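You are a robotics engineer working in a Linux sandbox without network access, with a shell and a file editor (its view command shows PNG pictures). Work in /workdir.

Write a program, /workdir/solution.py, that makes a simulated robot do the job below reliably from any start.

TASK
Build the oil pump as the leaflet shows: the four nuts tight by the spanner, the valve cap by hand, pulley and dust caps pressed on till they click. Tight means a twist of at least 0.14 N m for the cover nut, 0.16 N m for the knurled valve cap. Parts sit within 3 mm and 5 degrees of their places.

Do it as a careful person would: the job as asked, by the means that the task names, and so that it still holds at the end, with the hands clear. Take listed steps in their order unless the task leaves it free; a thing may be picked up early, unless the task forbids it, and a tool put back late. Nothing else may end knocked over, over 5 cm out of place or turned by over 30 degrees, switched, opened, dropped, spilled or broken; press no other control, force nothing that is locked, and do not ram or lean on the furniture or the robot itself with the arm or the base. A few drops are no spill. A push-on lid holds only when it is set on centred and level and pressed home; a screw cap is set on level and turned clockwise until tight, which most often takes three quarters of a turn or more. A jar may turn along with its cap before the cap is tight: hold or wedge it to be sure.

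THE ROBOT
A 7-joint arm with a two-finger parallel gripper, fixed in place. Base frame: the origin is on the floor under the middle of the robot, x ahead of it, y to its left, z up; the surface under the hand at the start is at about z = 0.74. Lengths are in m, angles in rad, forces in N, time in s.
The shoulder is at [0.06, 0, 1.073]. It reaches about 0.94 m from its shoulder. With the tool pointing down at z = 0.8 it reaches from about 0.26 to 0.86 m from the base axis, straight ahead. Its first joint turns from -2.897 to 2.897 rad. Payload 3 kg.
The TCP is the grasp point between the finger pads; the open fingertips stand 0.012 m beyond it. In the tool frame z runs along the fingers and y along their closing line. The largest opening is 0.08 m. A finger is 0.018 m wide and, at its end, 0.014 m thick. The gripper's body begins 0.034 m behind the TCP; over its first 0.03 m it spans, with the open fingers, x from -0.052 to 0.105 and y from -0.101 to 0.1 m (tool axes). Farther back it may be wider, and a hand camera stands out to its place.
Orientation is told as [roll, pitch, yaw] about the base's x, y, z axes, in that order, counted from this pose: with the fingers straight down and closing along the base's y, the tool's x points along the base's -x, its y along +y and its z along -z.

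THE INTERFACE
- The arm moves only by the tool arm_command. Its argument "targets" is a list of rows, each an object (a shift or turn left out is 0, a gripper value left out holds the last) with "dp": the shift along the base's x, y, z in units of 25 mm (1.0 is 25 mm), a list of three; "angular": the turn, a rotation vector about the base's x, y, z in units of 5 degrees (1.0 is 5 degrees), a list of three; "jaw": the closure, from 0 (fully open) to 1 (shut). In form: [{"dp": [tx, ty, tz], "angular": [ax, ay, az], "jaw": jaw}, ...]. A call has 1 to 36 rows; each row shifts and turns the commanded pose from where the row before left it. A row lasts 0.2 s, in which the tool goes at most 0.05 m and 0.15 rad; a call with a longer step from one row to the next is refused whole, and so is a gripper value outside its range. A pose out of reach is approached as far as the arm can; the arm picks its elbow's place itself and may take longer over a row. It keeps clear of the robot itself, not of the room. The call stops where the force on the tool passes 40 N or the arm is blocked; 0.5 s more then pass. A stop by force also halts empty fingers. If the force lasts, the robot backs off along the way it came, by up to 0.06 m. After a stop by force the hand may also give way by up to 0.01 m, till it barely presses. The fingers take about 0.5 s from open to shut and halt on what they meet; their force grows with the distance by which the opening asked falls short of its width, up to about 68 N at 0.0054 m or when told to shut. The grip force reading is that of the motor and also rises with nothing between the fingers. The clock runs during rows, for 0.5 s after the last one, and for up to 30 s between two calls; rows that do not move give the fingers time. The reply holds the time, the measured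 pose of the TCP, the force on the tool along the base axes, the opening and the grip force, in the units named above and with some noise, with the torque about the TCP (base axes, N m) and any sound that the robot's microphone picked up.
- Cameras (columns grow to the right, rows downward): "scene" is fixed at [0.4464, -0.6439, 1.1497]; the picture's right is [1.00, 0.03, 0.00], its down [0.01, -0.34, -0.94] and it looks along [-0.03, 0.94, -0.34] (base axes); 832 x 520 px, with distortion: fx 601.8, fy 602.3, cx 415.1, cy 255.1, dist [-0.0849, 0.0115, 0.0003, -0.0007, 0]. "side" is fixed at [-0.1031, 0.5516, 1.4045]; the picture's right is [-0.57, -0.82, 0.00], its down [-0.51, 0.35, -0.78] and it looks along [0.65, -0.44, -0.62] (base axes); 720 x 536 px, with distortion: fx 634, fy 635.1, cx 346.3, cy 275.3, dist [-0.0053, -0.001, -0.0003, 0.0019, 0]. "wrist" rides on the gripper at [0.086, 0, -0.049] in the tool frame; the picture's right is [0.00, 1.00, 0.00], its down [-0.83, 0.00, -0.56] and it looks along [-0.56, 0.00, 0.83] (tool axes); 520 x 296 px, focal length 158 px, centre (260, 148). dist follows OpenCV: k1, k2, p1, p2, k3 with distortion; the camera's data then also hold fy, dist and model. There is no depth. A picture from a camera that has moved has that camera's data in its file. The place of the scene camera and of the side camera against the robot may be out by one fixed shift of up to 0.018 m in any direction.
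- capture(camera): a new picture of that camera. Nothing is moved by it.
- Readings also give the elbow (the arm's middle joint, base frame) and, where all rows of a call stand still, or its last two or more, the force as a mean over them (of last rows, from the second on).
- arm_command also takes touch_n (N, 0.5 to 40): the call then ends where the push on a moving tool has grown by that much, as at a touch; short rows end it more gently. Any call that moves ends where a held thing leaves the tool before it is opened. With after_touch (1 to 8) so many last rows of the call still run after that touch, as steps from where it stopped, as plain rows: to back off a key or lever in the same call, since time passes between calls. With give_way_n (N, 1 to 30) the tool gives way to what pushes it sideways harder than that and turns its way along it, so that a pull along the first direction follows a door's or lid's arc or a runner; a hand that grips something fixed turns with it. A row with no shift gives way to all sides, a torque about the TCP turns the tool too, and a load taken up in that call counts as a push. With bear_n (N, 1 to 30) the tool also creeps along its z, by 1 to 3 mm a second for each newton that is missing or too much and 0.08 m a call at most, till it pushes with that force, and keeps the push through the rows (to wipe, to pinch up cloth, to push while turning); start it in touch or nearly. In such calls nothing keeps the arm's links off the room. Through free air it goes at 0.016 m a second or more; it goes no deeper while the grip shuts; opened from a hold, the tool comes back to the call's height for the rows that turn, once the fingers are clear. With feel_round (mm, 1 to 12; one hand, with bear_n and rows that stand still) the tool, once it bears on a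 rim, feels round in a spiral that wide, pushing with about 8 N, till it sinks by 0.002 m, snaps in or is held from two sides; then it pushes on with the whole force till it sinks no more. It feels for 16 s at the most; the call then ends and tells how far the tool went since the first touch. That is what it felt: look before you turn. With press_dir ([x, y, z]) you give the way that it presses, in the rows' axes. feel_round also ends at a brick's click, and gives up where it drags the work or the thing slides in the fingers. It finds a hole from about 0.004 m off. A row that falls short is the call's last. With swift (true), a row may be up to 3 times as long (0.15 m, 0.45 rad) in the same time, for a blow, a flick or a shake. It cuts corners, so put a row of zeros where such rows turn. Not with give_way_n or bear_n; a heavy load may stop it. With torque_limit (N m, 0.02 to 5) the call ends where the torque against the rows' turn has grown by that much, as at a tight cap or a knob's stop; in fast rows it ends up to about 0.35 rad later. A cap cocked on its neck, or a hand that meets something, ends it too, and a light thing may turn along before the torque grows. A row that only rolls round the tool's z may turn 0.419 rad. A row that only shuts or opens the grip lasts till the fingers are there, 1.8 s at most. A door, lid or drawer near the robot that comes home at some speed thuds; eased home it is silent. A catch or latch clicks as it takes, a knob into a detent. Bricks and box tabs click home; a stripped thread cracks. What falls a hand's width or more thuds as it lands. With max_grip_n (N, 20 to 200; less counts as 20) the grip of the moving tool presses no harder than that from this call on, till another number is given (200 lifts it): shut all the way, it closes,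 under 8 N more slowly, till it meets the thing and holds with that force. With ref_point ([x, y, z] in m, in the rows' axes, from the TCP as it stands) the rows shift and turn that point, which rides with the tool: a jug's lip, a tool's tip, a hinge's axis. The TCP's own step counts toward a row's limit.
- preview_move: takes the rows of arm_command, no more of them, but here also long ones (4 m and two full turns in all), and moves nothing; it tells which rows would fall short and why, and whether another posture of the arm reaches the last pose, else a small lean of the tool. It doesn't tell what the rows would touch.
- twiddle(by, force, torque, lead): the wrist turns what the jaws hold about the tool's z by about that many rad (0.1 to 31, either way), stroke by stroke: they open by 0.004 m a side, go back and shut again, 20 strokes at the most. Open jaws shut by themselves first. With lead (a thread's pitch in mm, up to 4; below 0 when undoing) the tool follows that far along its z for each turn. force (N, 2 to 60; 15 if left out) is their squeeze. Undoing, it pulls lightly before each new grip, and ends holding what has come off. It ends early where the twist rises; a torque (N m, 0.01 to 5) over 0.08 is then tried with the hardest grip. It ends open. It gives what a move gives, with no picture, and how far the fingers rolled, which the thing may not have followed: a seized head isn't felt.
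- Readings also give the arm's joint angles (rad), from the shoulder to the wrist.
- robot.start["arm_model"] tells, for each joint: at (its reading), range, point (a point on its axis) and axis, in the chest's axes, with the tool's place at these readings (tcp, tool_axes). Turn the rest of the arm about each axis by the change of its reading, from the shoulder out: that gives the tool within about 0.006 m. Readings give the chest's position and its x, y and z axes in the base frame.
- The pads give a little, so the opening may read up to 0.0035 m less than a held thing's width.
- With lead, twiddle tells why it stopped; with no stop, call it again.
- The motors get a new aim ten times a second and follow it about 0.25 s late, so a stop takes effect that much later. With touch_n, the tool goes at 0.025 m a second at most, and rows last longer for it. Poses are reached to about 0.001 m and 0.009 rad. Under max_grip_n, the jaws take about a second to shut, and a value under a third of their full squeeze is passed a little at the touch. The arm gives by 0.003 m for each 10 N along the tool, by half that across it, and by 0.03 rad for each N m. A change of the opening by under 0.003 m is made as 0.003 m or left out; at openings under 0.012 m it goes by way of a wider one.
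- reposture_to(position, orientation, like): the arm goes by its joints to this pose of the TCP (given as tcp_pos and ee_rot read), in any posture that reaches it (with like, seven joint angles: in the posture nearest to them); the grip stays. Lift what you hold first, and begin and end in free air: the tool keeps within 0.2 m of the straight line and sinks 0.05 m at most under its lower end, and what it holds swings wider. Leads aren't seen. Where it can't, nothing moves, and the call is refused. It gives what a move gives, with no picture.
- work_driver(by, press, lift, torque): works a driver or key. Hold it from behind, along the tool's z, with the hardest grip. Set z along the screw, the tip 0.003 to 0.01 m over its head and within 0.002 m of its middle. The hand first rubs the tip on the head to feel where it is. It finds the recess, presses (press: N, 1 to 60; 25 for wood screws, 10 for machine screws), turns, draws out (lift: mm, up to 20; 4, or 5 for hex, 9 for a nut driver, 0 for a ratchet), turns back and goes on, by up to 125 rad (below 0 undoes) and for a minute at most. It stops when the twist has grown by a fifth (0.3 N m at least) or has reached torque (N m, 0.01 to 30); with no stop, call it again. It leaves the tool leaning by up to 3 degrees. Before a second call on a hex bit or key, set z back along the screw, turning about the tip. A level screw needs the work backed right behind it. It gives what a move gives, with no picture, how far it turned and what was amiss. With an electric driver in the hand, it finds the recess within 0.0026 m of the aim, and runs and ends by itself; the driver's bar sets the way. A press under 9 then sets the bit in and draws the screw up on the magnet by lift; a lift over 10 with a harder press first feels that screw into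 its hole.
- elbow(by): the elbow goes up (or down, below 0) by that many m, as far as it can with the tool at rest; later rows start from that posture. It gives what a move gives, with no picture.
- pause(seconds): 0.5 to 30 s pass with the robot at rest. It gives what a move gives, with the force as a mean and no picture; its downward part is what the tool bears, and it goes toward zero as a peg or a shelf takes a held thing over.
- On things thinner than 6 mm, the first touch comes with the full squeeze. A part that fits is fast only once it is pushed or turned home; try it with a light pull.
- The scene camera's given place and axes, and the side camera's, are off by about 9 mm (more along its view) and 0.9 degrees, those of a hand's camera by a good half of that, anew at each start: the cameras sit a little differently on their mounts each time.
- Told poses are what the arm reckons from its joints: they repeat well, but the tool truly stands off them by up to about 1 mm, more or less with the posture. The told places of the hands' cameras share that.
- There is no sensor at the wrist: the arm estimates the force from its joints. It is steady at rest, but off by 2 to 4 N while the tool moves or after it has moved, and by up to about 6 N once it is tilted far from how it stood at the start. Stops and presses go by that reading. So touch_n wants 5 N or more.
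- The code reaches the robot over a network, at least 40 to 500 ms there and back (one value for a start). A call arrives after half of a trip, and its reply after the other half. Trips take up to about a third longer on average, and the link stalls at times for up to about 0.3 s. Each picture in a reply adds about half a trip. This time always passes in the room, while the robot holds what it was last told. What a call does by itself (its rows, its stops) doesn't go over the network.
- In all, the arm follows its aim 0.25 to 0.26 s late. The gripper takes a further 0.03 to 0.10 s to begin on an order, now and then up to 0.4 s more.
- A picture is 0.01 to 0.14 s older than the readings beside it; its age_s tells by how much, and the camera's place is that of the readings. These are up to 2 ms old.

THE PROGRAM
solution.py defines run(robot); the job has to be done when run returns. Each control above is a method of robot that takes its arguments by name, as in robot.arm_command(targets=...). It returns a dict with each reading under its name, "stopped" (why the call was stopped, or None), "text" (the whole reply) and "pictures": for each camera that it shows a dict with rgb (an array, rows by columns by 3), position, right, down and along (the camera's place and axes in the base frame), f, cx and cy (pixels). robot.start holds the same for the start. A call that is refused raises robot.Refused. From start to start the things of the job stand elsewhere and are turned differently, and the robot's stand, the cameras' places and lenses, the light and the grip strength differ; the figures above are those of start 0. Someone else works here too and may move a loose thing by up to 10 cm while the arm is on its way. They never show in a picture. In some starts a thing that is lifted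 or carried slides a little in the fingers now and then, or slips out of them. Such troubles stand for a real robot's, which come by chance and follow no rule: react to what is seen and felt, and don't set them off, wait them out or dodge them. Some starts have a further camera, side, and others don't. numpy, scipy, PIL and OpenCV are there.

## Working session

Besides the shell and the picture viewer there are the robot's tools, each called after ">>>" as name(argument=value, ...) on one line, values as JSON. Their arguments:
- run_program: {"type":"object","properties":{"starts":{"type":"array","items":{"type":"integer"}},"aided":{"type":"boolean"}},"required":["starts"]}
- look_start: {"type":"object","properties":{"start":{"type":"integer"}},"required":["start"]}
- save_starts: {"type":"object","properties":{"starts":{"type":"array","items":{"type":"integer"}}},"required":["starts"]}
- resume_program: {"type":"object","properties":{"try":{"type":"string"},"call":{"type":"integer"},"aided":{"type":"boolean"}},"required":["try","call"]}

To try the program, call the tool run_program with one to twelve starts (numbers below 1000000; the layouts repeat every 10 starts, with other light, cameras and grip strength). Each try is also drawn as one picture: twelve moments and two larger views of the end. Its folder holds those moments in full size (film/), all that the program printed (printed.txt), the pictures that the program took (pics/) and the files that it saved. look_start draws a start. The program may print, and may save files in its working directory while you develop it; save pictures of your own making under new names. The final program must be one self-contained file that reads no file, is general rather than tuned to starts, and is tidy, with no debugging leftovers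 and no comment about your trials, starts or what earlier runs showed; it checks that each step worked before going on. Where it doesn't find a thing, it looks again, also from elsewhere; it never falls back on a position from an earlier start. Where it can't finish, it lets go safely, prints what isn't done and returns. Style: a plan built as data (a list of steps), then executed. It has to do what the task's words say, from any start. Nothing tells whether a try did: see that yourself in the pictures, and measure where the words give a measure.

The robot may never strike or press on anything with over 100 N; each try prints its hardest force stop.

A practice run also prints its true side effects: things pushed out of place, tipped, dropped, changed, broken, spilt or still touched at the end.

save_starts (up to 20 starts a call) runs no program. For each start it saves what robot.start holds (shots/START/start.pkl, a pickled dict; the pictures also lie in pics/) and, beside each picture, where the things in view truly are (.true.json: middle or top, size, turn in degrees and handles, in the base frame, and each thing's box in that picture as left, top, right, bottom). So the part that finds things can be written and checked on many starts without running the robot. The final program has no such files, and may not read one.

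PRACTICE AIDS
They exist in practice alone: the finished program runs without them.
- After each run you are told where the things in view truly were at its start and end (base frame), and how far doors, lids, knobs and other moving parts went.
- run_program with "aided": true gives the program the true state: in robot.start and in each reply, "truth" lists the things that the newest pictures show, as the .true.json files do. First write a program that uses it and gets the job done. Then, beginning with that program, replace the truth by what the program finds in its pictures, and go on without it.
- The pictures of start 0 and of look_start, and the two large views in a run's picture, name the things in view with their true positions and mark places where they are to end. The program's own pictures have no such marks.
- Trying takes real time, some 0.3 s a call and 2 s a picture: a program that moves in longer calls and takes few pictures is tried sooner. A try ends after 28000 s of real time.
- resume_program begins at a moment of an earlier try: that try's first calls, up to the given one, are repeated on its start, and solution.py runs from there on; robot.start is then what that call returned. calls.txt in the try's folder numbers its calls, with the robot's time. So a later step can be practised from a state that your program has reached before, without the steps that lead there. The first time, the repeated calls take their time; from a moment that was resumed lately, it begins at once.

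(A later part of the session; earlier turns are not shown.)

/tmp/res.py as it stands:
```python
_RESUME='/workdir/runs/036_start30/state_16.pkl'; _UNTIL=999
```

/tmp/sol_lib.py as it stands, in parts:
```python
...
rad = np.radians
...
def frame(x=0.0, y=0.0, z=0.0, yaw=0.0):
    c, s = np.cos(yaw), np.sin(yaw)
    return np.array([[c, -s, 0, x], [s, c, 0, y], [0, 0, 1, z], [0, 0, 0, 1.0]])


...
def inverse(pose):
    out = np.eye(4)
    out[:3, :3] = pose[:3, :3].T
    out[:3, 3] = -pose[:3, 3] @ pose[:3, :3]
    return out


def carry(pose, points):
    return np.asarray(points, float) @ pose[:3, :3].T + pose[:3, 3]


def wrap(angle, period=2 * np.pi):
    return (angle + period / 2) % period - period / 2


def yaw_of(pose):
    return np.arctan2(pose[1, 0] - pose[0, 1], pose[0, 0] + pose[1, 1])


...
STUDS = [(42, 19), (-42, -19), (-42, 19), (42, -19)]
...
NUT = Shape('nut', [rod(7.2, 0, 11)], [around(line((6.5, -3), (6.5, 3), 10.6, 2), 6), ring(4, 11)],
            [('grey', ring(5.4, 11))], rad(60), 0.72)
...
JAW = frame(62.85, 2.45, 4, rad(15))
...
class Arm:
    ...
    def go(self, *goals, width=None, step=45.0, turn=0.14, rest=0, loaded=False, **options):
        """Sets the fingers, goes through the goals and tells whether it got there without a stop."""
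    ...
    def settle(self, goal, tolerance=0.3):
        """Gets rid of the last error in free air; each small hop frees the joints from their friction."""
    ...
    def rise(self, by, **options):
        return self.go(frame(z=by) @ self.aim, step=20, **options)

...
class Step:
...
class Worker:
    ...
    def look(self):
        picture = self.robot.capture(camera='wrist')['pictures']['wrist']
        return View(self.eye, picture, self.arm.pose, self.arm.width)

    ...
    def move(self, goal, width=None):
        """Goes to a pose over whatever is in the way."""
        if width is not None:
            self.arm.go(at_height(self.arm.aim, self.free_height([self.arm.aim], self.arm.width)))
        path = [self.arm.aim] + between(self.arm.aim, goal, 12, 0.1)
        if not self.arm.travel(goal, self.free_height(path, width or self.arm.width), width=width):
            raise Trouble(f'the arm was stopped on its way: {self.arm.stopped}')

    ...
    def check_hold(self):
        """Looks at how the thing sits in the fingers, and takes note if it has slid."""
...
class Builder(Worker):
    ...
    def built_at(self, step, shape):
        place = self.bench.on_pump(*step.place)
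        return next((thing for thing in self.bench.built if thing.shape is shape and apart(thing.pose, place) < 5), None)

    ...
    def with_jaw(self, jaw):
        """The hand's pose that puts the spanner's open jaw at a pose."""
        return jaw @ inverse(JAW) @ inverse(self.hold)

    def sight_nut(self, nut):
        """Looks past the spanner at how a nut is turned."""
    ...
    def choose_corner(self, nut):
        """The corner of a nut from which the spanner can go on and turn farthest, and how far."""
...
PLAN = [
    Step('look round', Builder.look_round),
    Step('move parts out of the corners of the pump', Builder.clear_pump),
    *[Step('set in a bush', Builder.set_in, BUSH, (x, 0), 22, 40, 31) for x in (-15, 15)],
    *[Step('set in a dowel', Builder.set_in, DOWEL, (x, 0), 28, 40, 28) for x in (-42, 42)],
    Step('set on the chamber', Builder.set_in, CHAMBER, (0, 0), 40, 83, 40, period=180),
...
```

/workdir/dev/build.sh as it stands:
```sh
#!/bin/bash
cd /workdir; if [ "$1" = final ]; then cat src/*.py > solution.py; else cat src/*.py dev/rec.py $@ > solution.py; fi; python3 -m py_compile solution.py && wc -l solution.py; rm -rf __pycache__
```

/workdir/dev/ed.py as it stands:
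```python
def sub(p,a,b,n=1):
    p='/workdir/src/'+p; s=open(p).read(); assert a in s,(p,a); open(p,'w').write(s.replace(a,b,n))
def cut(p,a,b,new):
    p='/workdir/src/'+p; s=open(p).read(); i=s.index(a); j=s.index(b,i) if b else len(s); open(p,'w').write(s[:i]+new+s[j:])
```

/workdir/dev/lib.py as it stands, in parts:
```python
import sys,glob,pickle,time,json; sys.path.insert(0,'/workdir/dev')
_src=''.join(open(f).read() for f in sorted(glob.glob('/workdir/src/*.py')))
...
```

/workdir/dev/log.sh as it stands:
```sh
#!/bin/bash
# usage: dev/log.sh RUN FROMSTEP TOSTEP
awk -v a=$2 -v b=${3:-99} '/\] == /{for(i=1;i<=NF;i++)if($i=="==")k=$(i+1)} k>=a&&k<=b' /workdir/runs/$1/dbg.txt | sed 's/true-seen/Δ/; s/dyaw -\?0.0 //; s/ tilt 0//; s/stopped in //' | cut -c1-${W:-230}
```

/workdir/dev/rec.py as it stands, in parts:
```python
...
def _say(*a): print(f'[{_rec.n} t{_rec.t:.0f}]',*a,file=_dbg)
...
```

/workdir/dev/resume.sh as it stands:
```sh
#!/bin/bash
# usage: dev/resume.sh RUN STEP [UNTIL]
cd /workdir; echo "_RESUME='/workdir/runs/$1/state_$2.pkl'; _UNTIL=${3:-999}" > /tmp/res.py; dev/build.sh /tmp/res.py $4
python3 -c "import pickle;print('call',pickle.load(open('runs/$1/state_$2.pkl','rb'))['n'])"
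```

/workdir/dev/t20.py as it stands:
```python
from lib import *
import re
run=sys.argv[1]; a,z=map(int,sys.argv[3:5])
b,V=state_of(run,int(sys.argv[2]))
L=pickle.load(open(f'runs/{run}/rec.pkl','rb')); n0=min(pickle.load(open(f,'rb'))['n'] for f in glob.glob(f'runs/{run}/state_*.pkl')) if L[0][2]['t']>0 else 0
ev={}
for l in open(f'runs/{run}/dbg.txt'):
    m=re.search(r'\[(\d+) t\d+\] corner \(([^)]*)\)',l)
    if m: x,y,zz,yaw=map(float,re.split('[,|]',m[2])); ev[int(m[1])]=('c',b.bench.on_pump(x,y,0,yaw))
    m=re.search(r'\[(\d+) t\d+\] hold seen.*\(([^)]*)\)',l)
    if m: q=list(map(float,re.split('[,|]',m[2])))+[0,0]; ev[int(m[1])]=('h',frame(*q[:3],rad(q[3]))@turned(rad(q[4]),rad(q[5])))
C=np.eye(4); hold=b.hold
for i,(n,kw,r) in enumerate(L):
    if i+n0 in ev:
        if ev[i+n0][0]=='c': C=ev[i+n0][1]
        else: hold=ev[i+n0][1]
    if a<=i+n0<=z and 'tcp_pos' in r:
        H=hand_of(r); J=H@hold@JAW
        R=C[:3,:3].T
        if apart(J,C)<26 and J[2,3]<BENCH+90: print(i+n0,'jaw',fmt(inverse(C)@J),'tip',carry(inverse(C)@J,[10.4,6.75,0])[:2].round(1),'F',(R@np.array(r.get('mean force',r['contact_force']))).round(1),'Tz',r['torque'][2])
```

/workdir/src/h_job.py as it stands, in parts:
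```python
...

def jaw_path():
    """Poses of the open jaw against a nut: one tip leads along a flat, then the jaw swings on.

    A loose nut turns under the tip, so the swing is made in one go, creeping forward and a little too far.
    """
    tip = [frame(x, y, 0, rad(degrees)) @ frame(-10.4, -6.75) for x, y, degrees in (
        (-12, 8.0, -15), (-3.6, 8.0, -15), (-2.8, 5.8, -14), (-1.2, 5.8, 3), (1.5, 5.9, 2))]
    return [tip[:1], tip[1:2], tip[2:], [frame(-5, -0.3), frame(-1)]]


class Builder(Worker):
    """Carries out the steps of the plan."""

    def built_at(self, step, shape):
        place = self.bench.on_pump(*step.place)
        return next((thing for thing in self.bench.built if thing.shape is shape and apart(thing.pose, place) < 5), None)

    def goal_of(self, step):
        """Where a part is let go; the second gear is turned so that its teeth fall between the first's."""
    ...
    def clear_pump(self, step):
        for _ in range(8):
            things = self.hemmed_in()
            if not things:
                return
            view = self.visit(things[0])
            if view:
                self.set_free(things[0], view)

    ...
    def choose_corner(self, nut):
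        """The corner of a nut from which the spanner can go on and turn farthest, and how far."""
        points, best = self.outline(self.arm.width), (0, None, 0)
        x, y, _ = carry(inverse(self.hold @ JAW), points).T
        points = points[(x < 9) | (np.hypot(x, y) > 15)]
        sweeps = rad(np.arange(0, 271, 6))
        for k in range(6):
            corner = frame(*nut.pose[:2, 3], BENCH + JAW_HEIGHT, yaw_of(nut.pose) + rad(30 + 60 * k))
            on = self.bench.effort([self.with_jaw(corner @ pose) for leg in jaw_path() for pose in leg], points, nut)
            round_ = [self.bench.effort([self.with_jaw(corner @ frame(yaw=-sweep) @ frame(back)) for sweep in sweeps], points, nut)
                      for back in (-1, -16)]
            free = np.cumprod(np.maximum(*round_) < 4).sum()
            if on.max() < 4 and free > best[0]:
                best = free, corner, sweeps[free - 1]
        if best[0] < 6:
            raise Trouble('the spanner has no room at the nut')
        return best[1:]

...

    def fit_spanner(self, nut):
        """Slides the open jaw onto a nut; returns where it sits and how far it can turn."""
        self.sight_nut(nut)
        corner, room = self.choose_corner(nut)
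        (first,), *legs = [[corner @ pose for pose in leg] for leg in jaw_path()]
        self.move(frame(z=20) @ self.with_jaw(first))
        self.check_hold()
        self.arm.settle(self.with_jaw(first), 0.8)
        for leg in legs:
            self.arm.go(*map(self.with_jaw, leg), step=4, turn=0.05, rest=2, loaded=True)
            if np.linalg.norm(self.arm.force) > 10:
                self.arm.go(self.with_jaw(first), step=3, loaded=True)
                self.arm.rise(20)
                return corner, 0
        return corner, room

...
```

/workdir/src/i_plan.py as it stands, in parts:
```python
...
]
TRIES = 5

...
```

>>> resume_program(try="036_start30", call=677, aided=true)

```text
start 30: the program ran to its end; ended at 1356 s after 162 calls; force stops 0; side effects: pump spanner is still touched; picture: runs/040_start30/film.png
truly, at the start (base frame, m): bronze bush middle [0.61, 0.187, 0.749], turned 179.0 degrees; dowel pin middle [0.356, -0.103, 0.765], turned -85.0 degrees; bronze bush middle [0.646, 0.154, 0.749], turned -109.0 degrees; dowel pin middle [0.361, -0.155, 0.765], turned -85.0 degrees; shaft seal middle [0.582, -0.002, 0.745], turned -87.0 degrees; gear chamber middle [0.353, 0.446, 0.764], turned -96.0 degrees; copper gasket middle [0.452, 0.436, 0.767], turned -96.0 degrees; pump cover middle [0.557, 0.426, 0.764], turned -96.0 degrees; long-shaft gear middle [0.404, 0.104, 0.779], turned -151.0 degrees; short-shaft gear middle [0.325, 0.126, 0.763], turned 132.0 degrees; valve piston middle [0.359, 0.238, 0.748], turned -173.0 degrees; valve spring middle [0.51, -0.141, 0.765], turned -85.0 degrees; cover nut middle [0.406, -0.099, 0.759], turned -85.0 degrees; cover nut middle [0.411, -0.15, 0.759], turned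 -85.0 degrees; cover nut middle [0.462, 0.058, 0.755], turned 43.0 degrees; cover nut middle [0.46, -0.146, 0.759], turned -85.0 degrees
truly, at the end (base frame, m): shaft seal middle [0.582, -0.002, 0.745], turned -87.0 degrees; gear chamber middle [0.485, 0.143, 0.79], turned -90.0 degrees; copper gasket middle [0.485, 0.144, 0.801], turned -90.0 degrees; pump cover middle [0.485, 0.144, 0.812], turned -90.0 degrees; long-shaft gear middle [0.404, 0.104, 0.779], turned -151.0 degrees; short-shaft gear middle [0.325, 0.126, 0.763], turned 132.0 degrees; valve piston middle [0.359, 0.238, 0.748], turned -173.0 degrees; valve spring middle [0.51, -0.142, 0.765], turned -85.0 degrees; cover nut middle [0.406, 0.0, 0.746], turned -164.0 degrees; cover nut middle [0.466, 0.102, 0.82], turned 46.0 degrees; cover nut middle [0.504, 0.102, 0.82], turned -152.0 degrees; cover nut middle [0.504, 0.186, 0.819], turned 85.0 degrees; knurled valve cap middle [0.56, -0.142, 0.762], turned -85.0 degrees; drive pulley middle [0.491, 0.322, 0.762], turned -96.0 degrees; dust cap middle [0.646, 0.01, 0.747], turned 29.0 degrees; dust cap middle [0.613, -0.132, 0.761], turned -85.0 degrees
```

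```bash
cd /workdir; dev/log.sh 040_start30 16 | grep -o 'SPANNER.*\|nut ([^)]*)' | tr '\n' ' '; python3 dev/t20.py 040_start30 16 677 900 | awk '!/jaw \(-2[3-5]/ && !/jaw \(-[0-5]\./ && !/jaw \(-1[67]/' | sed 's/jaw ([^,]*,[^,]*,//'
```

```text
nut (41.8,18.9,74.3|-162.2) SPANNER JAM nut (-42.0,19.2,74.3|-106.8) SPANNER JAM nut (42.2,-19.0,74.3|-135.8) SPANNER JAM nut (41.8,19.0,74.4|-147.5) SPANNER JAM nut (-42.2,19.2,74.4|-122.2) SPANNER ON nut (42.0,-19.1,74.5|-64.6) SPANNER JAM nut (42.1,19.4,74.5|-133.2) SPANNER ON nut (-42.2,19.1,74.2|-135.9) SPANNER ON nut (42.2,-18.9,74.5|6.7) SPANNER ON nut (41.8,18.9,74.2|-91.5) SPANNER ON nut (-42.0,18.9,74.2|-90.7) SPANNER ON nut (42.0,-19.0,74.3|49.5) SPANNER ON nut (41.7,19.1,74.5|-47.4) SPANNER ON nut (-42.3,19.1,74.3|-50.1) SPANNER ON nut (41.9,-18.9,74.3|92.6) SPANNER ON 683 80.4,-15.1) tip [-3.7  8.1] F [-1.7  0.9 -0.9] Tz -0.06
684 80.6,2.0) tip [-3.   6.6] F [-15.5   3.2  -1.1] Tz 0.05
685 79.8,-15.0) tip [-11.1   7.6] F [-1.5  1.5 -0.9] Tz 0.18
693 80.9,2.0) tip [-2.4  7.5] F [-10.1   2.9  -0.4] Tz 0.17
702 80.3,-14.7) tip [-3.7  8.2] F [-1.4 -1.7 -2.7] Tz 0.0
703 79.9,2.1) tip [-2.6  5.7] F [-13.4   0.7  -0.9] Tz -0.07
711 79.6,-14.9) tip [-3.4  8.5] F [-1.9  1.  -0.9] Tz -0.01
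712 80.8,2.0) tip [-2.8  6.2] F [-11.9   2.1  -1.9] Tz -0.05
722 80.2,-15.0) tip [-3.3  8.5] F [-1.2  1.9 -1.7] Tz -0.15
723 80.8,2.1) tip [1.6 6.6] F [-0.7  4.2 -1.3] Tz 0.11
726 80.1,-17.1) tip [-3.9  8.7] F [-0.6  1.5  0.4] Tz 0.11
733 80.1,-15.0) tip [-3.5  7.4] F [-2.3 -1.6 -0.9] Tz -0.02
734 80.1,1.9) tip [-2.6  5.7] F [-11.5   2.9  -0.7] Tz -0.12
741 79.8,-14.9) tip [-11.    8.5] F [-1.9  2.9  0.4] Tz -0.04
743 80.7,-14.9) tip [-3.3  8.4] F [-1.8  1.8 -0.6] Tz -0.19
744 80.9,2.0) tip [1.8 6.6] F [-0.5  3.9 -1.2] Tz 0.0
747 80.9,-17.0) tip [-2.6  8.6] F [ 0.3  1.8 -1.1] Tz 0.01
755 80.3,2.2) tip [0.9 6.5] F [-3.   4.4  0.2] Tz -0.02
758 80.0,-17.1) tip [-3.2  7.9] F [ 0.2  1.5 -0.4] Tz -0.07
765 79.5,-15.1) tip [-3.4  7.4] F [-2.4 -0.4 -0.8] Tz -0.03
766 79.7,2.3) tip [1.8 6.5] F [-2.7  2.3 -1.3] Tz 0.29
769 79.6,-17.1) tip [-3.4  8.3] F [-1.6 -1.  -0.9] Tz -0.04
777 80.7,-15.1) tip [-3.5  8. ] F [-2.3  1.  -1.2] Tz -0.09
778 80.6,2.0) tip [1.5 6.2] F [-2.4  4.1 -1.8] Tz 0.27
789 79.9,1.8) tip [1.1 6.4] F [-2.3  2.8 -0.3] Tz 0.04
792 79.9,-16.9) tip [-3.4  9. ] F [-0.2 -0.1 -0.8] Tz -0.02
799 80.3,-15.0) tip [-3.6  8.2] F [-2.7 -0.5 -1.3] Tz 0.08
800 80.3,2.0) tip [1.4 6.2] F [-2.5  0.3 -1.8] Tz 0.03
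803 79.8,-17.1) tip [-3.   8.5] F [-0.5 -1.3 -0.3] Tz -0.07
810 80.1,-15.0) tip [-4.1  7.6] F [-1.7  2.  -1.2] Tz -0.18
811 79.8,2.2) tip [0.4 6.8] F [-2.9  4.3 -0.6] Tz 0.01
823 80.0,-14.8) tip [-4.2  8.2] F [-2.8  0.7  0. ] Tz 0.04
824 79.8,2.3) tip [1.4 6.8] F [-2.7  2.  -0.6] Tz 0.15
827 80.5,-16.9) tip [-2.9  8. ] F [-0.6  1.1 -1.2] Tz 0.06
834 80.6,-15.2) tip [-4.   7.7] F [-2.6  0.  -0.7] Tz -0.08
835 79.7,1.9) tip [1.6 6.6] F [-2.   1.5 -0.3] Tz 0.0
838 80.0,-16.8) tip [-3.9  9.5] F [-0.7  0.5 -2.2] Tz -0.09
```

```bash
cd /workdir && cat > /tmp/x.py <<'EOF'
def _test(b,step):
    for k in range(6):
        nut=b.built_at(PLAN[16+(0,2,3)[k%3]],NUT); arm=b.arm
        b.sight_nut(nut); corner,room=b.choose_corner(nut)
        T=lambda x,y,d: b.with_jaw(corner@frame(x,y,0,rad(d))@frame(-10.4,-6.75))
        b.move(frame(z=20)@T(-12,8.2,-16)); b.check_hold(); arm.settle(T(-12,8.2,-16),.8)
        for w in [(-2.8,8.2,-16),(-2.5,5.5,-16),(-2.3,5.5,-11),(-2.2,5.5,-7),(-2,5.5,-3),(-2,5.5,1),(0,5.5,1),(2,5.5,0)]:
            arm.go(T(*w),step=2,turn=.04,rest=2,loaded=True); F=corner[:3,:3].T@arm.force; b.look()
            J=inverse(corner)@arm.pose@b.hold@JAW
            u=min([u for u in _rec.truth if 'nut' in u['name']],key=lambda u:np.linalg.norm(np.array(u['centre'])*1000-nut.middle),default=None)
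            _say('X',w,'tip',carry(J,[10.4,6.75,0]).round(1),'%.1f'%np.degrees(yaw_of(J)),'F',F.round(1),'nut',u and round(np.degrees(wrap(rad(u['yaw']+30)-yaw_of(corner),rad(60))),1), u and (np.array(u['centre'])*1000-nut.middle).round(1))
            if np.linalg.norm(F)>11: break
        arm.go(T(-12,7,0),step=3); arm.rise(20)
    raise SystemExit
PLAN[16]=Step('test',_test,place=STUDS[0])
EOF
dev/resume.sh 036_start30 16 999 /tmp/x.py
```

```text
1584 solution.py
call 677
```

>>> resume_program(try="036_start30", call=677, aided=true)

```text
start 30: the program ran to its end; ended at 1204 s after 137 calls; force stops 0; side effects: pump spanner is still touched; picture: runs/041_start30/film.png
truly, at the start (base frame, m): bronze bush middle [0.61, 0.187, 0.749], turned 179.0 degrees; dowel pin middle [0.356, -0.103, 0.765], turned -85.0 degrees; bronze bush middle [0.646, 0.154, 0.749], turned -109.0 degrees; dowel pin middle [0.361, -0.155, 0.765], turned -85.0 degrees; shaft seal middle [0.582, -0.002, 0.745], turned -87.0 degrees; gear chamber middle [0.353, 0.446, 0.764], turned -96.0 degrees; copper gasket middle [0.452, 0.436, 0.767], turned -96.0 degrees; pump cover middle [0.557, 0.426, 0.764], turned -96.0 degrees; long-shaft gear middle [0.404, 0.104, 0.779], turned -151.0 degrees; short-shaft gear middle [0.325, 0.126, 0.763], turned 132.0 degrees; valve piston middle [0.359, 0.238, 0.748], turned -173.0 degrees; valve spring middle [0.51, -0.141, 0.765], turned -85.0 degrees; cover nut middle [0.406, -0.099, 0.759], turned -85.0 degrees; cover nut middle [0.411, -0.15, 0.759], turned -85.0 degrees; cover nut middle [0.462, 0.058, 0.755], turned 43.0 degrees; cover nut middle [0.46, -0.146, 0.759], turned -85.0 degrees
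truly, at the end (base frame, m): shaft seal middle [0.582, -0.002, 0.745], turned -87.0 degrees; gear chamber middle [0.485, 0.143, 0.79], turned -90.0 degrees; copper gasket middle [0.485, 0.144, 0.801], turned -90.0 degrees; pump cover middle [0.485, 0.144, 0.812], turned -90.0 degrees; long-shaft gear middle [0.404, 0.104, 0.779], turned -151.0 degrees; short-shaft gear middle [0.325, 0.126, 0.763], turned 132.0 degrees; valve piston middle [0.359, 0.238, 0.748], turned -173.0 degrees; valve spring middle [0.51, -0.142, 0.765], turned -85.0 degrees; cover nut middle [0.406, 0.0, 0.746], turned -164.0 degrees; cover nut middle [0.466, 0.102, 0.82], turned 88.0 degrees; cover nut middle [0.504, 0.102, 0.82], turned -115.0 degrees; cover nut middle [0.504, 0.186, 0.82], turned 168.0 degrees; knurled valve cap middle [0.56, -0.142, 0.762], turned -85.0 degrees; drive pulley middle [0.491, 0.322, 0.762], turned -96.0 degrees; dust cap middle [0.646, 0.01, 0.747], turned 29.0 degrees; dust cap middle [0.613, -0.132, 0.761], turned -85.0 degrees
```

```bash
cd /workdir; dev/log.sh 041_start30 16 | grep ' X \|hold' | cut -d']' -f2- | sed 's/hold seen.*w1/hold w1/'
```

```text
 hold w13.0 (0.2,0.1,-9.1|0.1|-0.2,-0.2)
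 X (-2.8, 8.2, -16) tip [-2.8  8.5  0.3] -16.1 F [-2.5  1.1 -1.3] nut -1.8 [ 0.3 -0.1  0.2]
 X (-2.5, 5.5, -16) tip [-2.2  7.2 -0.3] -15.8 F [-1.9  3.2 -0.7] nut -1.8 [ 0.3 -0.1  0.2]
 X (-2.3, 5.5, -11) tip [-2.2  6.8 -0.3] -10.8 F [-1.   4.3 -0.8] nut -1.8 [ 0.3 -0.1  0.2]
 X (-2.2, 5.5, -7) tip [-2.2  7.  -0.1] -6.8 F [-0.7  3.9 -0.1] nut 1.2 [ 0.3 -0.1  0.2]
 X (-2, 5.5, -3) tip [-2.7  6.5 -0.1] -2.9 F [-2.1  5.  -0.7] nut 5.2 [ 0.3 -0.1  0.2]
 X (-2, 5.5, 1) tip [-3.2  6.5  0.1] 1.1 F [-6.5  3.3 -1. ] nut 9.2 [ 0.3 -0.1  0.2]
 X (0, 5.5, 1) tip [-2.9  6.3  0.2] 1.0 F [-11.5   3.3  -1.8] nut 12.2 [ 0.3 -0.1  0.2]
 hold w13.0 (0.2,0.1,-9.0|0.2|-0.2,-0.3)
 X (-2.8, 8.2, -16) tip [-3.   8.   0.3] -16.0 F [-1.5  1.3 -2. ] nut -1.2 [ 0.3 -0.1  0.1]
 X (-2.5, 5.5, -16) tip [-2.5  6.8 -0. ] -15.7 F [-1.3  3.7 -0.1] nut -1.2 [ 0.3 -0.1  0.1]
 X (-2.3, 5.5, -11) tip [-2.1  7.  -0.1] -10.8 F [-1.4  5.3 -0.1] nut -1.2 [ 0.3 -0.1  0.1]
 X (-2.2, 5.5, -7) tip [-2.4  6.9 -0.2] -6.9 F [-3.1  6.5 -0.5] nut 0.8 [ 0.3 -0.1  0.1]
 X (-2, 5.5, -3) tip [-2.   6.8 -0.6] -2.7 F [-2.6  4.3 -0.1] nut 2.8 [ 0.3 -0.1  0.1]
 X (-2, 5.5, 1) tip [-1.7  6.7 -0.5] 1.2 F [-2.5  5.6 -1.2] nut 2.8 [ 0.3 -0.1  0.1]
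 X (0, 5.5, 1) tip [-0.3  6.9 -0.3] 1.3 F [-3.6  6.9 -1.3] nut 2.8 [ 0.3 -0.1  0.1]
 X (2, 5.5, 0) tip [ 1.8  6.9 -0.4] 0.4 F [-2.3  6.2 -1.1] nut 0.8 [ 0.3 -0.1  0.1]
 hold w12.9 (2.6,-0.3,-9.1|-0.0|-0.6,0.1)
 X (-2.8, 8.2, -16) tip [-2.   8.2  0.2] -16.0 F [-1.2 -2.4 -0.5] nut 2.7 [ 0.3 -0.1  0.1]
 X (-2.5, 5.5, -16) tip [-1.7  6.3  0.2] -15.7 F [-0.7 -0.6 -0.5] nut 2.7 [ 0.3 -0.1  0.1]
 X (-2.3, 5.5, -11) tip [-2.3  6.1  0.2] -10.8 F [-1.6  0.5 -0.4] nut 2.7 [ 0.3 -0.1  0.1]
 X (-2.2, 5.5, -7) tip [-2.4  6.2  0.2] -7.0 F [-1.3 -0.2 -0.1] nut 3.7 [ 0.3 -0.1  0.1]
 X (-2, 5.5, -3) tip [-2.4  6.   0.2] -3.1 F [-3.7  0.2 -0.2] nut 7.7 [ 0.3 -0.1  0.1]
 X (-2, 5.5, 1) tip [-2.8  5.5  0.4] 0.9 F [-6.5 -0.5 -0.8] nut 12.7 [ 0.3 -0.1  0.1]
 X (0, 5.5, 1) tip [-2.7  5.5  0.3] 0.8 F [-10.3   0.3  -0.8] nut 13.7 [ 0.3 -0.1  0.1]
 X (2, 5.5, 0) tip [-2.5  5.9  0.2] -0.3 F [-16.6   1.7  -1.5] nut 15.7 [ 0.3 -0.1  0.1]
 hold w12.9 (4.1,-0.3,-8.5|0.0|-0.9,0.1)
 X (-2.8, 8.2, -16) tip [-3.3  7.5  0.6] -16.2 F [-1.5  1.2 -1.1] nut -1.6 [ 0.3 -0.1  0.2]
 X (-2.5, 5.5, -16) tip [-2.5  6.6 -0.1] -15.8 F [-2.8  4.2  0.7] nut -1.6 [ 0.3 -0.1  0.2]
 X (-2.3, 5.5, -11) tip [-2.4  6.3 -0. ] -10.5 F [-1.1  5.9 -1.7] nut 0.4 [ 0.3 -0.1  0.2]
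 X (-2.2, 5.5, -7) tip [-2.2  6.3 -0. ] -6.8 F [-0.4  4.7  0.6] nut 0.4 [ 0.3 -0.1  0.2]
 X (-2, 5.5, -3) tip [-1.6  5.9 -0.4] -2.5 F [-1.3  6.5 -0.9] nut 0.4 [ 0.3 -0.1  0.2]
 X (-2, 5.5, 1) tip [-1.4  6.2 -0.4] 1.2 F [-1.7  5.8 -0.1] nut 1.4 [ 0.3 -0.1  0.2]
 X (0, 5.5, 1) tip [-0.1  6.3  0.3] 1.2 F [-2.8  5.5 -0.4] nut 1.4 [ 0.3 -0.1  0.2]
 X (2, 5.5, 0) tip [0.8 6.2 0. ] 0.2 F [-1.7  5.1 -1.1] nut 1.4 [ 0.3 -0.1  0.2]
 hold w12.9 (4.3,0.1,-8.9|0.4|-0.9,-0.5)
 X (-2.8, 8.2, -16) tip [-2.3  8.7 -0.2] -15.9 F [-2.   0.9 -0.7] nut 2.6 [ 0.3 -0.1  0.1]
 X (-2.5, 5.5, -16) tip [-2.6  7.1 -0.2] -15.6 F [-3.4  3.5  0.8] nut 2.6 [ 0.3 -0.1  0.1]
 X (-2.3, 5.5, -11) tip [-2.7  6.9  0.1] -10.7 F [-1.1  2.4 -0.6] nut 2.6 [ 0.3 -0.1  0.1]
 X (-2.2, 5.5, -7) tip [-2.1  7.   0. ] -6.6 F [-1.5  3.8 -2.9] nut 2.6 [ 0.3 -0.1  0.1]
 X (-2, 5.5, -3) tip [-2.2  6.8 -0. ] -2.6 F [-2.2  4.8 -0.4] nut 2.6 [ 0.3 -0.1  0.1]
 X (-2, 5.5, 1) tip [-1.8  6.8 -0.1] 1.3 F [-2.1  4.5 -0.6] nut 2.6 [ 0.3 -0.1  0.1]
 X (0, 5.5, 1) tip [-0.5  7.1 -0.2] 1.4 F [-2.4  4.8 -0.3] nut 2.6 [ 0.3 -0.1  0.1]
 X (2, 5.5, 0) tip [1.9 7.1 0.1] 0.8 F [-2.2  4.2 -0.4] nut 2.6 [ 0.3 -0.1  0.1]
 hold w12.9 (4.3,-0.2,-8.9|0.3|-1.3,-0.2)
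 X (-2.8, 8.2, -16) tip [-2.7  8.4  0.1] -16.0 F [-2.3 -1.6  0.1] nut 1.9 [ 0.3 -0.1  0.1]
 X (-2.5, 5.5, -16) tip [-2.8  6.5 -0.2] -15.8 F [-1.5  0.4 -0.2] nut 1.9 [ 0.3 -0.1  0.1]
 X (-2.3, 5.5, -11) tip [-2.4  6.5  0.3] -10.7 F [-2.   1.3  0.6] nut 1.9 [ 0.3 -0.1  0.1]
 X (-2.2, 5.5, -7) tip [-2.4  6.6  0.1] -6.6 F [-1.8  1.  -0.7] nut 1.9 [ 0.3 -0.1  0.1]
 X (-2, 5.5, -3) tip [-2.1  6.4 -0. ] -2.8 F [-1.8  1.8 -1.6] nut 1.9 [ 0.3 -0.1  0.1]
 X (-2, 5.5, 1) tip [-2.3  6.5  0.2] 1.3 F [-0.8  2.1 -0.6] nut 1.9 [ 0.3 -0.1  0.1]
 X (0, 5.5, 1) tip [-0.8  6.6 -0.3] 1.4 F [-2.6  3.  -1.2] nut 1.9 [ 0.3 -0.1  0.1]
 X (2, 5.5, 0) tip [ 1.4  6.5 -0.4] 0.6 F [-3.3  1.3 -0.6] nut 0.9 [ 0.3 -0.1  0.1]
```

```bash
cd /workdir && cat > /tmp/e.py <<'EOF'
import sys; sys.path.insert(0,'/workdir/dev')
from ed import *
cut('h_job.py',"def jaw_path():","class Builder",'''def jaw_path(lead=0.0):
    """Poses of the open jaw against a nut: one tip lands just past a corner, then the jaw swings on."""
    tip = [frame(x, y, 0, rad(degrees)) @ frame(-10.4, -6.75) for x, y, degrees in (
        (-12, 8.2, -14), (lead - 3.2, 8.2, -14), (lead - 3.2, 5.6, -14), (lead - 3.2, 5.6, -1), (1.5, 5.8, -1))]
    return tip + [frame(-1)]


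''')
sub('h_job.py',"""        (first,), *legs = [[corner @ pose for pose in leg] for leg in jaw_path()]
""","""        first, *path = [corner @ pose for pose in jaw_path(lead)]
""")
sub('h_job.py',"""        for leg in legs:
            self.arm.go(*map(self.with_jaw, leg), step=4, turn=0.05, rest=2, loaded=True)
""","""        for jaw in path:
            self.arm.go(self.with_jaw(jaw), step=2.5, turn=0.04, rest=2, loaded=True)
""")
sub('h_job.py',"for leg in jaw_path() for pose in leg], points, nut)","for pose in jaw_path()], points, nut)")
sub('h_job.py',"def fit_spanner(self, nut):","def fit_spanner(self, nut, lead):")
sub('h_job.py',"""        for _ in range(8):
            corner, room = self.fit_spanner(nut)
            if not room:
""","""        leads = [0.0, -0.6, 0.6]
        for _ in range(9):
            corner, room = self.fit_spanner(nut, leads[0])
            if not room:
                leads.append(leads.pop(0))
""")
EOF
python3 /tmp/e.py; cat > /tmp/x.py <<'EOF'
def _test(b,step):
    for k in range(15):
        nut=b.built_at(PLAN[16+(0,2,3)[k%3]],NUT)
        corner,room=b.fit_spanner(nut,0 if k<9 else -.6)
        if room:
            e=corner@frame(yaw=-rad(17))
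            b.arm.go(b.with_jaw(e@frame(-1)),turn=.06,loaded=True); b.arm.go(b.with_jaw(e@frame(-16)),step=3); b.arm.rise(20)
    raise SystemExit
PLAN[16]=Step('test',_test,place=STUDS[0])
EOF
dev/resume.sh 036_start30 16 999 /tmp/x.py
```

```text
1577 solution.py
call 677
```

>>> resume_program(try="036_start30", call=677, aided=true)

```text
start 30: the program ran to its end; ended at 1401 s after 189 calls; force stops 0; side effects: pump spanner is still touched; picture: runs/042_start30/film.png
truly, at the start (base frame, m): bronze bush middle [0.61, 0.187, 0.749], turned 179.0 degrees; dowel pin middle [0.356, -0.103, 0.765], turned -85.0 degrees; bronze bush middle [0.646, 0.154, 0.749], turned -109.0 degrees; dowel pin middle [0.361, -0.155, 0.765], turned -85.0 degrees; shaft seal middle [0.582, -0.002, 0.745], turned -87.0 degrees; gear chamber middle [0.353, 0.446, 0.764], turned -96.0 degrees; copper gasket middle [0.452, 0.436, 0.767], turned -96.0 degrees; pump cover middle [0.557, 0.426, 0.764], turned -96.0 degrees; long-shaft gear middle [0.404, 0.104, 0.779], turned -151.0 degrees; short-shaft gear middle [0.325, 0.126, 0.763], turned 132.0 degrees; valve piston middle [0.359, 0.238, 0.748], turned -173.0 degrees; valve spring middle [0.51, -0.141, 0.765], turned -85.0 degrees; cover nut middle [0.406, -0.099, 0.759], turned -85.0 degrees; cover nut middle [0.411, -0.15, 0.759], turned -85.0 degrees; cover nut middle [0.462, 0.058, 0.755], turned 43.0 degrees; cover nut middle [0.46, -0.146, 0.759], turned -85.0 degrees
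truly, at the end (base frame, m): shaft seal middle [0.582, -0.002, 0.745], turned -87.0 degrees; gear chamber middle [0.485, 0.143, 0.79], turned -90.0 degrees; copper gasket middle [0.485, 0.144, 0.801], turned -90.0 degrees; pump cover middle [0.485, 0.144, 0.812], turned -90.0 degrees; long-shaft gear middle [0.404, 0.104, 0.779], turned -151.0 degrees; short-shaft gear middle [0.325, 0.126, 0.763], turned 132.0 degrees; valve piston middle [0.359, 0.238, 0.748], turned -173.0 degrees; valve spring middle [0.51, -0.142, 0.765], turned -85.0 degrees; cover nut middle [0.406, 0.0, 0.746], turned -164.0 degrees; cover nut middle [0.466, 0.102, 0.819], turned -68.0 degrees; cover nut middle [0.504, 0.102, 0.819], turned 164.0 degrees; cover nut middle [0.504, 0.186, 0.819], turned 64.0 degrees; knurled valve cap middle [0.56, -0.142, 0.762], turned -85.0 degrees; drive pulley middle [0.491, 0.322, 0.762], turned -96.0 degrees; dust cap middle [0.646, 0.01, 0.747], turned 29.0 degrees; dust cap middle [0.613, -0.132, 0.761], turned -85.0 degrees
```

```bash
cd /workdir; dev/log.sh 042_start30 16 | grep -o 'SPANNER.*\|nut ([^)]*)' | sed 's/(.*|/(/' | tr '\n' ' '; dev/log.sh 042_start30 16 | grep -o 'w1[0-9.]* ([^,]*' | tr '\n' ' '
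```

```text
nut (-164.0) SPANNER JAM nut (-163.6) SPANNER JAM nut (-76.9) SPANNER ON nut (-94.8) SPANNER ON nut (-125.5) SPANNER ON nut (-46.7) SPANNER ON nut (-54.2) SPANNER ON nut (-140.9) SPANNER ON nut (-62.9) SPANNER JAM nut (-11.2) SPANNER ON nut (-153.9) SPANNER JAM nut (-42.1) SPANNER JAM nut (31.4) SPANNER ON nut (-121.4) SPANNER JAM nut (-12.1) SPANNER JAM w13.0 (0.2 w13.0 (0.1 w13.0 (0.2 w13.0 (0.1 w13.0 (0.1 w12.9 (2.9 w12.9 (2.8 w12.9 (7.0 w12.9 (7.0 w12.9 (6.6 w12.9 (6.8 w12.9 (6.9 w12.9 (6.4 w12.3 (10.5 w12.3 (10.3 
```

```bash
cd /workdir && for r in 042; do python3 dev/t20.py ${r}_start30 16 677 900 | grep -E ',-1[34]\.[0-9]\)|,-[01]\.[0-9]\)' | awk '!/jaw \(-2[3-5]/ && !/jaw \(-[0-5]\./' | sed 's/jaw ([^)]*)//; s/Tz.*//; s/F \[ *\([^ ]*\) *\([^ ]*\).*/F\1,\2/; s/tip//' | awk '{if($1>p+2)printf "\n"; p=$1; $1=""; printf "%s |",$0}'; done; dev/log.sh 042_start30 16 | grep ' corner' | sed 's/.*corner (\([^,]*\),\([^,]*\),.*|\([^)]*\)).*dyaw/\1 \2 \3 dyaw/' | tr '\n' ';'
```

```text
 [-3. 8.] F-1.2,0.5 | [-2.8 7.1] F-1.7,2. | [-3.6 6.7] F-1.5,4.6 | [-2.3 6.5] F-11.3,4.8 |
 [-3.1 8.5] F-2.,0.8 | [-3. 7.2] F-1.9,3. | [-3.8 6.4] F-1.2,1.7 | [-1.7 7.6] F-9.4,2.9 |
 [-3.4 8.7] F-1.3,-1.8 | [-3.2 6.4] F-0.1,-0.3 | [-2.6 6.4] F-1.1,0. | [1.9 6.6] F-1.4,-0.1 |
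 [-3.1 8.2] F-3.,2.1 | [-2.5 6.3] F-2.4,3.8 | [-2.6 6.2] F-0.8,3.9 | [1.7 6.4] F-2.,4.5 |
 [-2.7 7.5] F-1.9,1.6 | [-2.4 6.5] F-0.7,4.6 | [-3.2 6.1] F0.3,4.3 | [1.8 6.5] F-2.3,5.7 |
 [-3.4 8.4] F-2.,-0.3 | [-3.1 6.3] F-1.9,1.6 | [-3.4 6.2] F-2.5,1.7 | [1.9 6.2] F-3.5,1.7 |
 [-2.9 7.7] F-2.1,0.8 | [-3.3 6.6] F-2.9,1.7 | [-3. 6.3] F-0.4,3.7 | [0.7 6.5] F-4.,3.9 |
 [-2.8 7.8] F-1.9,2.2 | [-3.1 6.5] F-2.8,4. | [-2.8 6.3] F0.3,4.6 | [1.2 6.3] F-2.5,4. |
 [-3.7 7.7] F-2.3,-1. | [-3.7 6. ] F-4.2,0.9 | [-3.9 5.3] F-1.6,0.5 | [-1.3 6.4] F-9.3,2.4 | [-1.6 6.6] F-29.8,3.1 |
 [-4. 8.] F-0.4,2.5 | [-3.6 6.1] F-2.1,4.7 | [-3.2 5.9] F-0.2,5.1 | [2. 6.2] F-2.5,5.2 |
 [-4. 7.8] F-1.7,1.6 | [-3.7 6. ] F-3.1,3.4 | [-3.5 5.4] F-0.5,3.3 | [-1.5 6.4] F-10.7,4.2 |
 [-4.4 8.4] F-2.3,0. | [-4. 6.1] F-2.6,-0.2 | [-4.9 5. ] F-1.6,0.5 | [-1.5 6.8] F-7.5,1.4 | [-1.7 7.2] F-28.3,3.2 |
 [-3.9 8.5] F-2.7,1.2 | [-3.7 6.2] F-2.1,1.7 | [-3.4 6.3] F-0.3,1.9 | [1.3 6.3] F-0.6,2.3 |
 [-4.3 8.3] F-0.8,1.4 | [-4.6 6. ] F-0.1,2.4 | [-4.1 5.4] F0.1,2. | [-1.8 6.9] F-8.3,4.8 |
 [-3.5 7.8] F-1.9,-0.3 | [-4.1 5.6] F-3.,0.3 | [-4.4 5.3] F-4.,0.4 | [-1.7 6.6] F-10.5,1.3 |[679 t1028] corner (42.0,19.0,80.1|-74.0) 156.0 Δ [0.3, -0.1, 0.2];-42.0 19.0 -73.6 dyaw -1.4;42.0 -19.0 -166.9 dyaw 1.9;42.0 19.0 -64.8 dyaw 2.8;-42.0 19.0 -35.5 dyaw -0.5;42.0 -19.0 -136.7 dyaw 2.7;42.0 19.0 -84.2 dyaw 3.2;[768 t1201] corner (-42.0,19.0,80.0|-50.9) 84.0 Δ [0.3, -0.1, 0.1];42.0 -19.0 -152.9 dyaw -1.1;42.0 19.0 -41.2 dyaw 2.3;-42.0 19.0 -63.9 dyaw -2.0;42.0 -19.0 -132.1 dyaw 2.1;42.0 19.0 -58.6 dyaw 2.6;-42.0 19.0 -31.4 dyaw -0.6;42.0 -19.0 -162.1 dyaw 2.1;
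```

```bash
cd /workdir && cat > /tmp/e.py <<'EOF'
import sys; sys.path.insert(0,'/workdir/dev')
from ed import *
sub('h_job.py',"(-12, 8.2, -14), (lead - 3.2, 8.2, -14), (lead - 3.2, 5.6, -14), (lead - 3.2, 5.6, -1), (1.5, 5.8, -1))]","(-12, 8.2, -14), (lead - 2.8, 8.2, -14), (lead - 2.8, 5.5, -14), (lead - 2.8, 5.5, -1), (0.5, 5.8, -1))]")
sub('h_job.py',"leads = [0.0, -0.6, 0.6]\n        for _ in range(9):","leads = [0.0, 0.5, -0.5]\n        for _ in range(9):")
sub('h_job.py',"np.linalg.norm(self.arm.force) > 10:","np.linalg.norm(self.arm.force) > 9:")
sub('i_plan.py',"TRIES = 5","TRIES = 3")
EOF
python3 /tmp/e.py
dev/build.sh
```

```text
1567 solution.py
```

>>> run_program(starts=[31,32], aided=true)

```text
start 31: the program ran to its end; ended at 408 s after 333 calls; force stops 0; side effects: none; picture: runs/043_start31/film.png
truly, at the start (base frame, m): bronze bush middle [0.559, 0.029, 0.749], turned 125.0 degrees; dowel pin middle [0.331, -0.173, 0.765], turned -131.0 degrees; bronze bush middle [0.706, -0.175, 0.749], turned 93.0 degrees; dowel pin middle [0.296, -0.212, 0.765], turned -131.0 degrees; shaft seal middle [0.541, -0.165, 0.755], turned -139.0 degrees; gear chamber middle [0.748, 0.157, 0.764], turned -138.0 degrees; copper gasket middle [0.815, 0.082, 0.767], turned -138.0 degrees; pump cover middle [0.885, 0.004, 0.764], turned -138.0 degrees; long-shaft gear middle [0.468, -0.035, 0.779], turned 45.0 degrees; short-shaft gear middle [0.681, -0.243, 0.763], turned -40.0 degrees; valve piston middle [0.496, -0.088, 0.748], turned -50.0 degrees; valve spring middle [0.469, -0.105, 0.751], turned -87.0 degrees; cover nut middle [0.416, -0.071, 0.745], turned 152.0 degrees; cover nut middle [0.334, -0.245, 0.759], turned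 -131.0 degrees; cover nut middle [0.406, -0.239, 0.759], turned -131.0 degrees; cover nut middle [0.371, -0.278, 0.759], turned -131.0 degrees
truly, at the end (base frame, m): bronze bush middle [0.611, -0.145, 0.771], turned 110.0 degrees; dowel pin middle [0.651, -0.105, 0.789], turned 168.0 degrees; bronze bush middle [0.632, -0.124, 0.771], turned 20.0 degrees; dowel pin middle [0.592, -0.165, 0.789], turned -177.0 degrees; shaft seal middle [0.541, -0.165, 0.755], turned -139.0 degrees; gear chamber middle [0.621, -0.135, 0.79], turned -135.0 degrees; copper gasket middle [0.614, -0.133, 0.824], turned -137.0 degrees; pump cover middle [0.885, 0.004, 0.764], turned -138.0 degrees; long-shaft gear middle [0.632, -0.124, 0.806], turned 31.0 degrees; short-shaft gear middle [0.611, -0.146, 0.79], turned -15.0 degrees; valve piston middle [0.496, -0.088, 0.748], turned -50.0 degrees; valve spring middle [0.469, -0.105, 0.751], turned -87.0 degrees; cover nut middle [0.416, -0.071, 0.745], turned 152.0 degrees; cover nut middle [0.334, -0.245, 0.759], turned -131.0 degrees; cover nut middle [0.406, -0.239, 0.759], turned -131.0 degrees; cover nut middle [0.371, -0.278, 0.759], turned -131.0 degrees
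lay on the gasket: the arm was stopped on its way: stopped in row 13: the held thing left the tool; the commanded pose is now the measured one
lay on the gasket: no gasket is to be seen
lay on the gasket: no gasket is to be seen
not done: lay on the gasket, set on the cover, run down a nut, run down a nut, run down a nut, run down a nut, take the spanner, tighten a nut, tighten a nut, tighten a nut, tighten a nut, put the spanner back, set in the piston, set in the spring, screw on the valve cap, set in the shaft seal, press on the pulley, press on a dust cap, press on a dust cap

start 32: the program ran to its end; ended at 510 s after 372 calls; force stops 0; side effects: none; picture: runs/043_start32/film.png
truly, at the start (base frame, m): bronze bush middle [0.623, 0.42, 0.763], turned -89.0 degrees; dowel pin middle [0.358, 0.016, 0.765], turned -88.0 degrees; bronze bush middle [0.415, 0.245, 0.749], turned 75.0 degrees; dowel pin middle [0.36, -0.036, 0.765], turned -88.0 degrees; shaft seal middle [0.418, 0.089, 0.745], turned 160.0 degrees; gear chamber middle [0.399, 0.505, 0.764], turned -89.0 degrees; copper gasket middle [0.499, 0.506, 0.767], turned -89.0 degrees; pump cover middle [0.604, 0.507, 0.764], turned -89.0 degrees; long-shaft gear middle [0.594, 0.231, 0.779], turned 73.0 degrees; short-shaft gear middle [0.338, 0.225, 0.763], turned 140.0 degrees; valve piston middle [0.705, 0.212, 0.748], turned 122.0 degrees; valve spring middle [0.357, 0.11, 0.751], turned -161.0 degrees; cover nut middle [0.396, 0.161, 0.745], turned 112.0 degrees; cover nut middle [0.41, -0.034, 0.759], turned -88.0 degrees; cover nut middle [0.535, 0.138, 0.755], turned -107.0 degrees; cover nut middle [0.46, -0.032, 0.759], turned -88.0 degrees
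truly, at the end (base frame, m): bronze bush middle [0.535, 0.229, 0.771], turned -75.0 degrees; dowel pin middle [0.535, 0.286, 0.789], turned -133.0 degrees; bronze bush middle [0.535, 0.259, 0.771], turned 75.0 degrees; dowel pin middle [0.535, 0.202, 0.789], turned -133.0 degrees; shaft seal middle [0.418, 0.089, 0.745], turned 160.0 degrees; gear chamber middle [0.535, 0.245, 0.79], turned -90.0 degrees; copper gasket middle [0.499, 0.506, 0.767], turned -89.0 degrees; pump cover middle [0.604, 0.507, 0.764], turned -89.0 degrees; long-shaft gear middle [0.535, 0.259, 0.806], turned 119.0 degrees; short-shaft gear middle [0.535, 0.229, 0.79], turned 166.0 degrees; valve piston middle [0.705, 0.212, 0.748], turned 122.0 degrees; valve spring middle [0.357, 0.11, 0.751], turned -161.0 degrees; cover nut middle [0.396, 0.161, 0.745], turned 112.0 degrees; cover nut middle [0.41, -0.034, 0.759], turned -88.0 degrees; cover nut middle [0.622, 0.103, 0.745], turned -126.0 degrees; cover nut middle [0.46, -0.032, 0.759], turned -88.0 degrees
lay on the gasket: no gasket is to be seen
lay on the gasket: no gasket is to be seen
lay on the gasket: no gasket is to be seen
not done: lay on the gasket, set on the cover, run down a nut, run down a nut, run down a nut, run down a nut, take the spanner, tighten a nut, tighten a nut, tighten a nut, tighten a nut, put the spanner back, set in the piston, set in the spring, screw on the valve cap, set in the shaft seal, press on the pulley, press on a dust cap, press on a dust cap
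```

```bash
cd /workdir; ls runs | tail -2
```

```text
043_start31
043_start32
```

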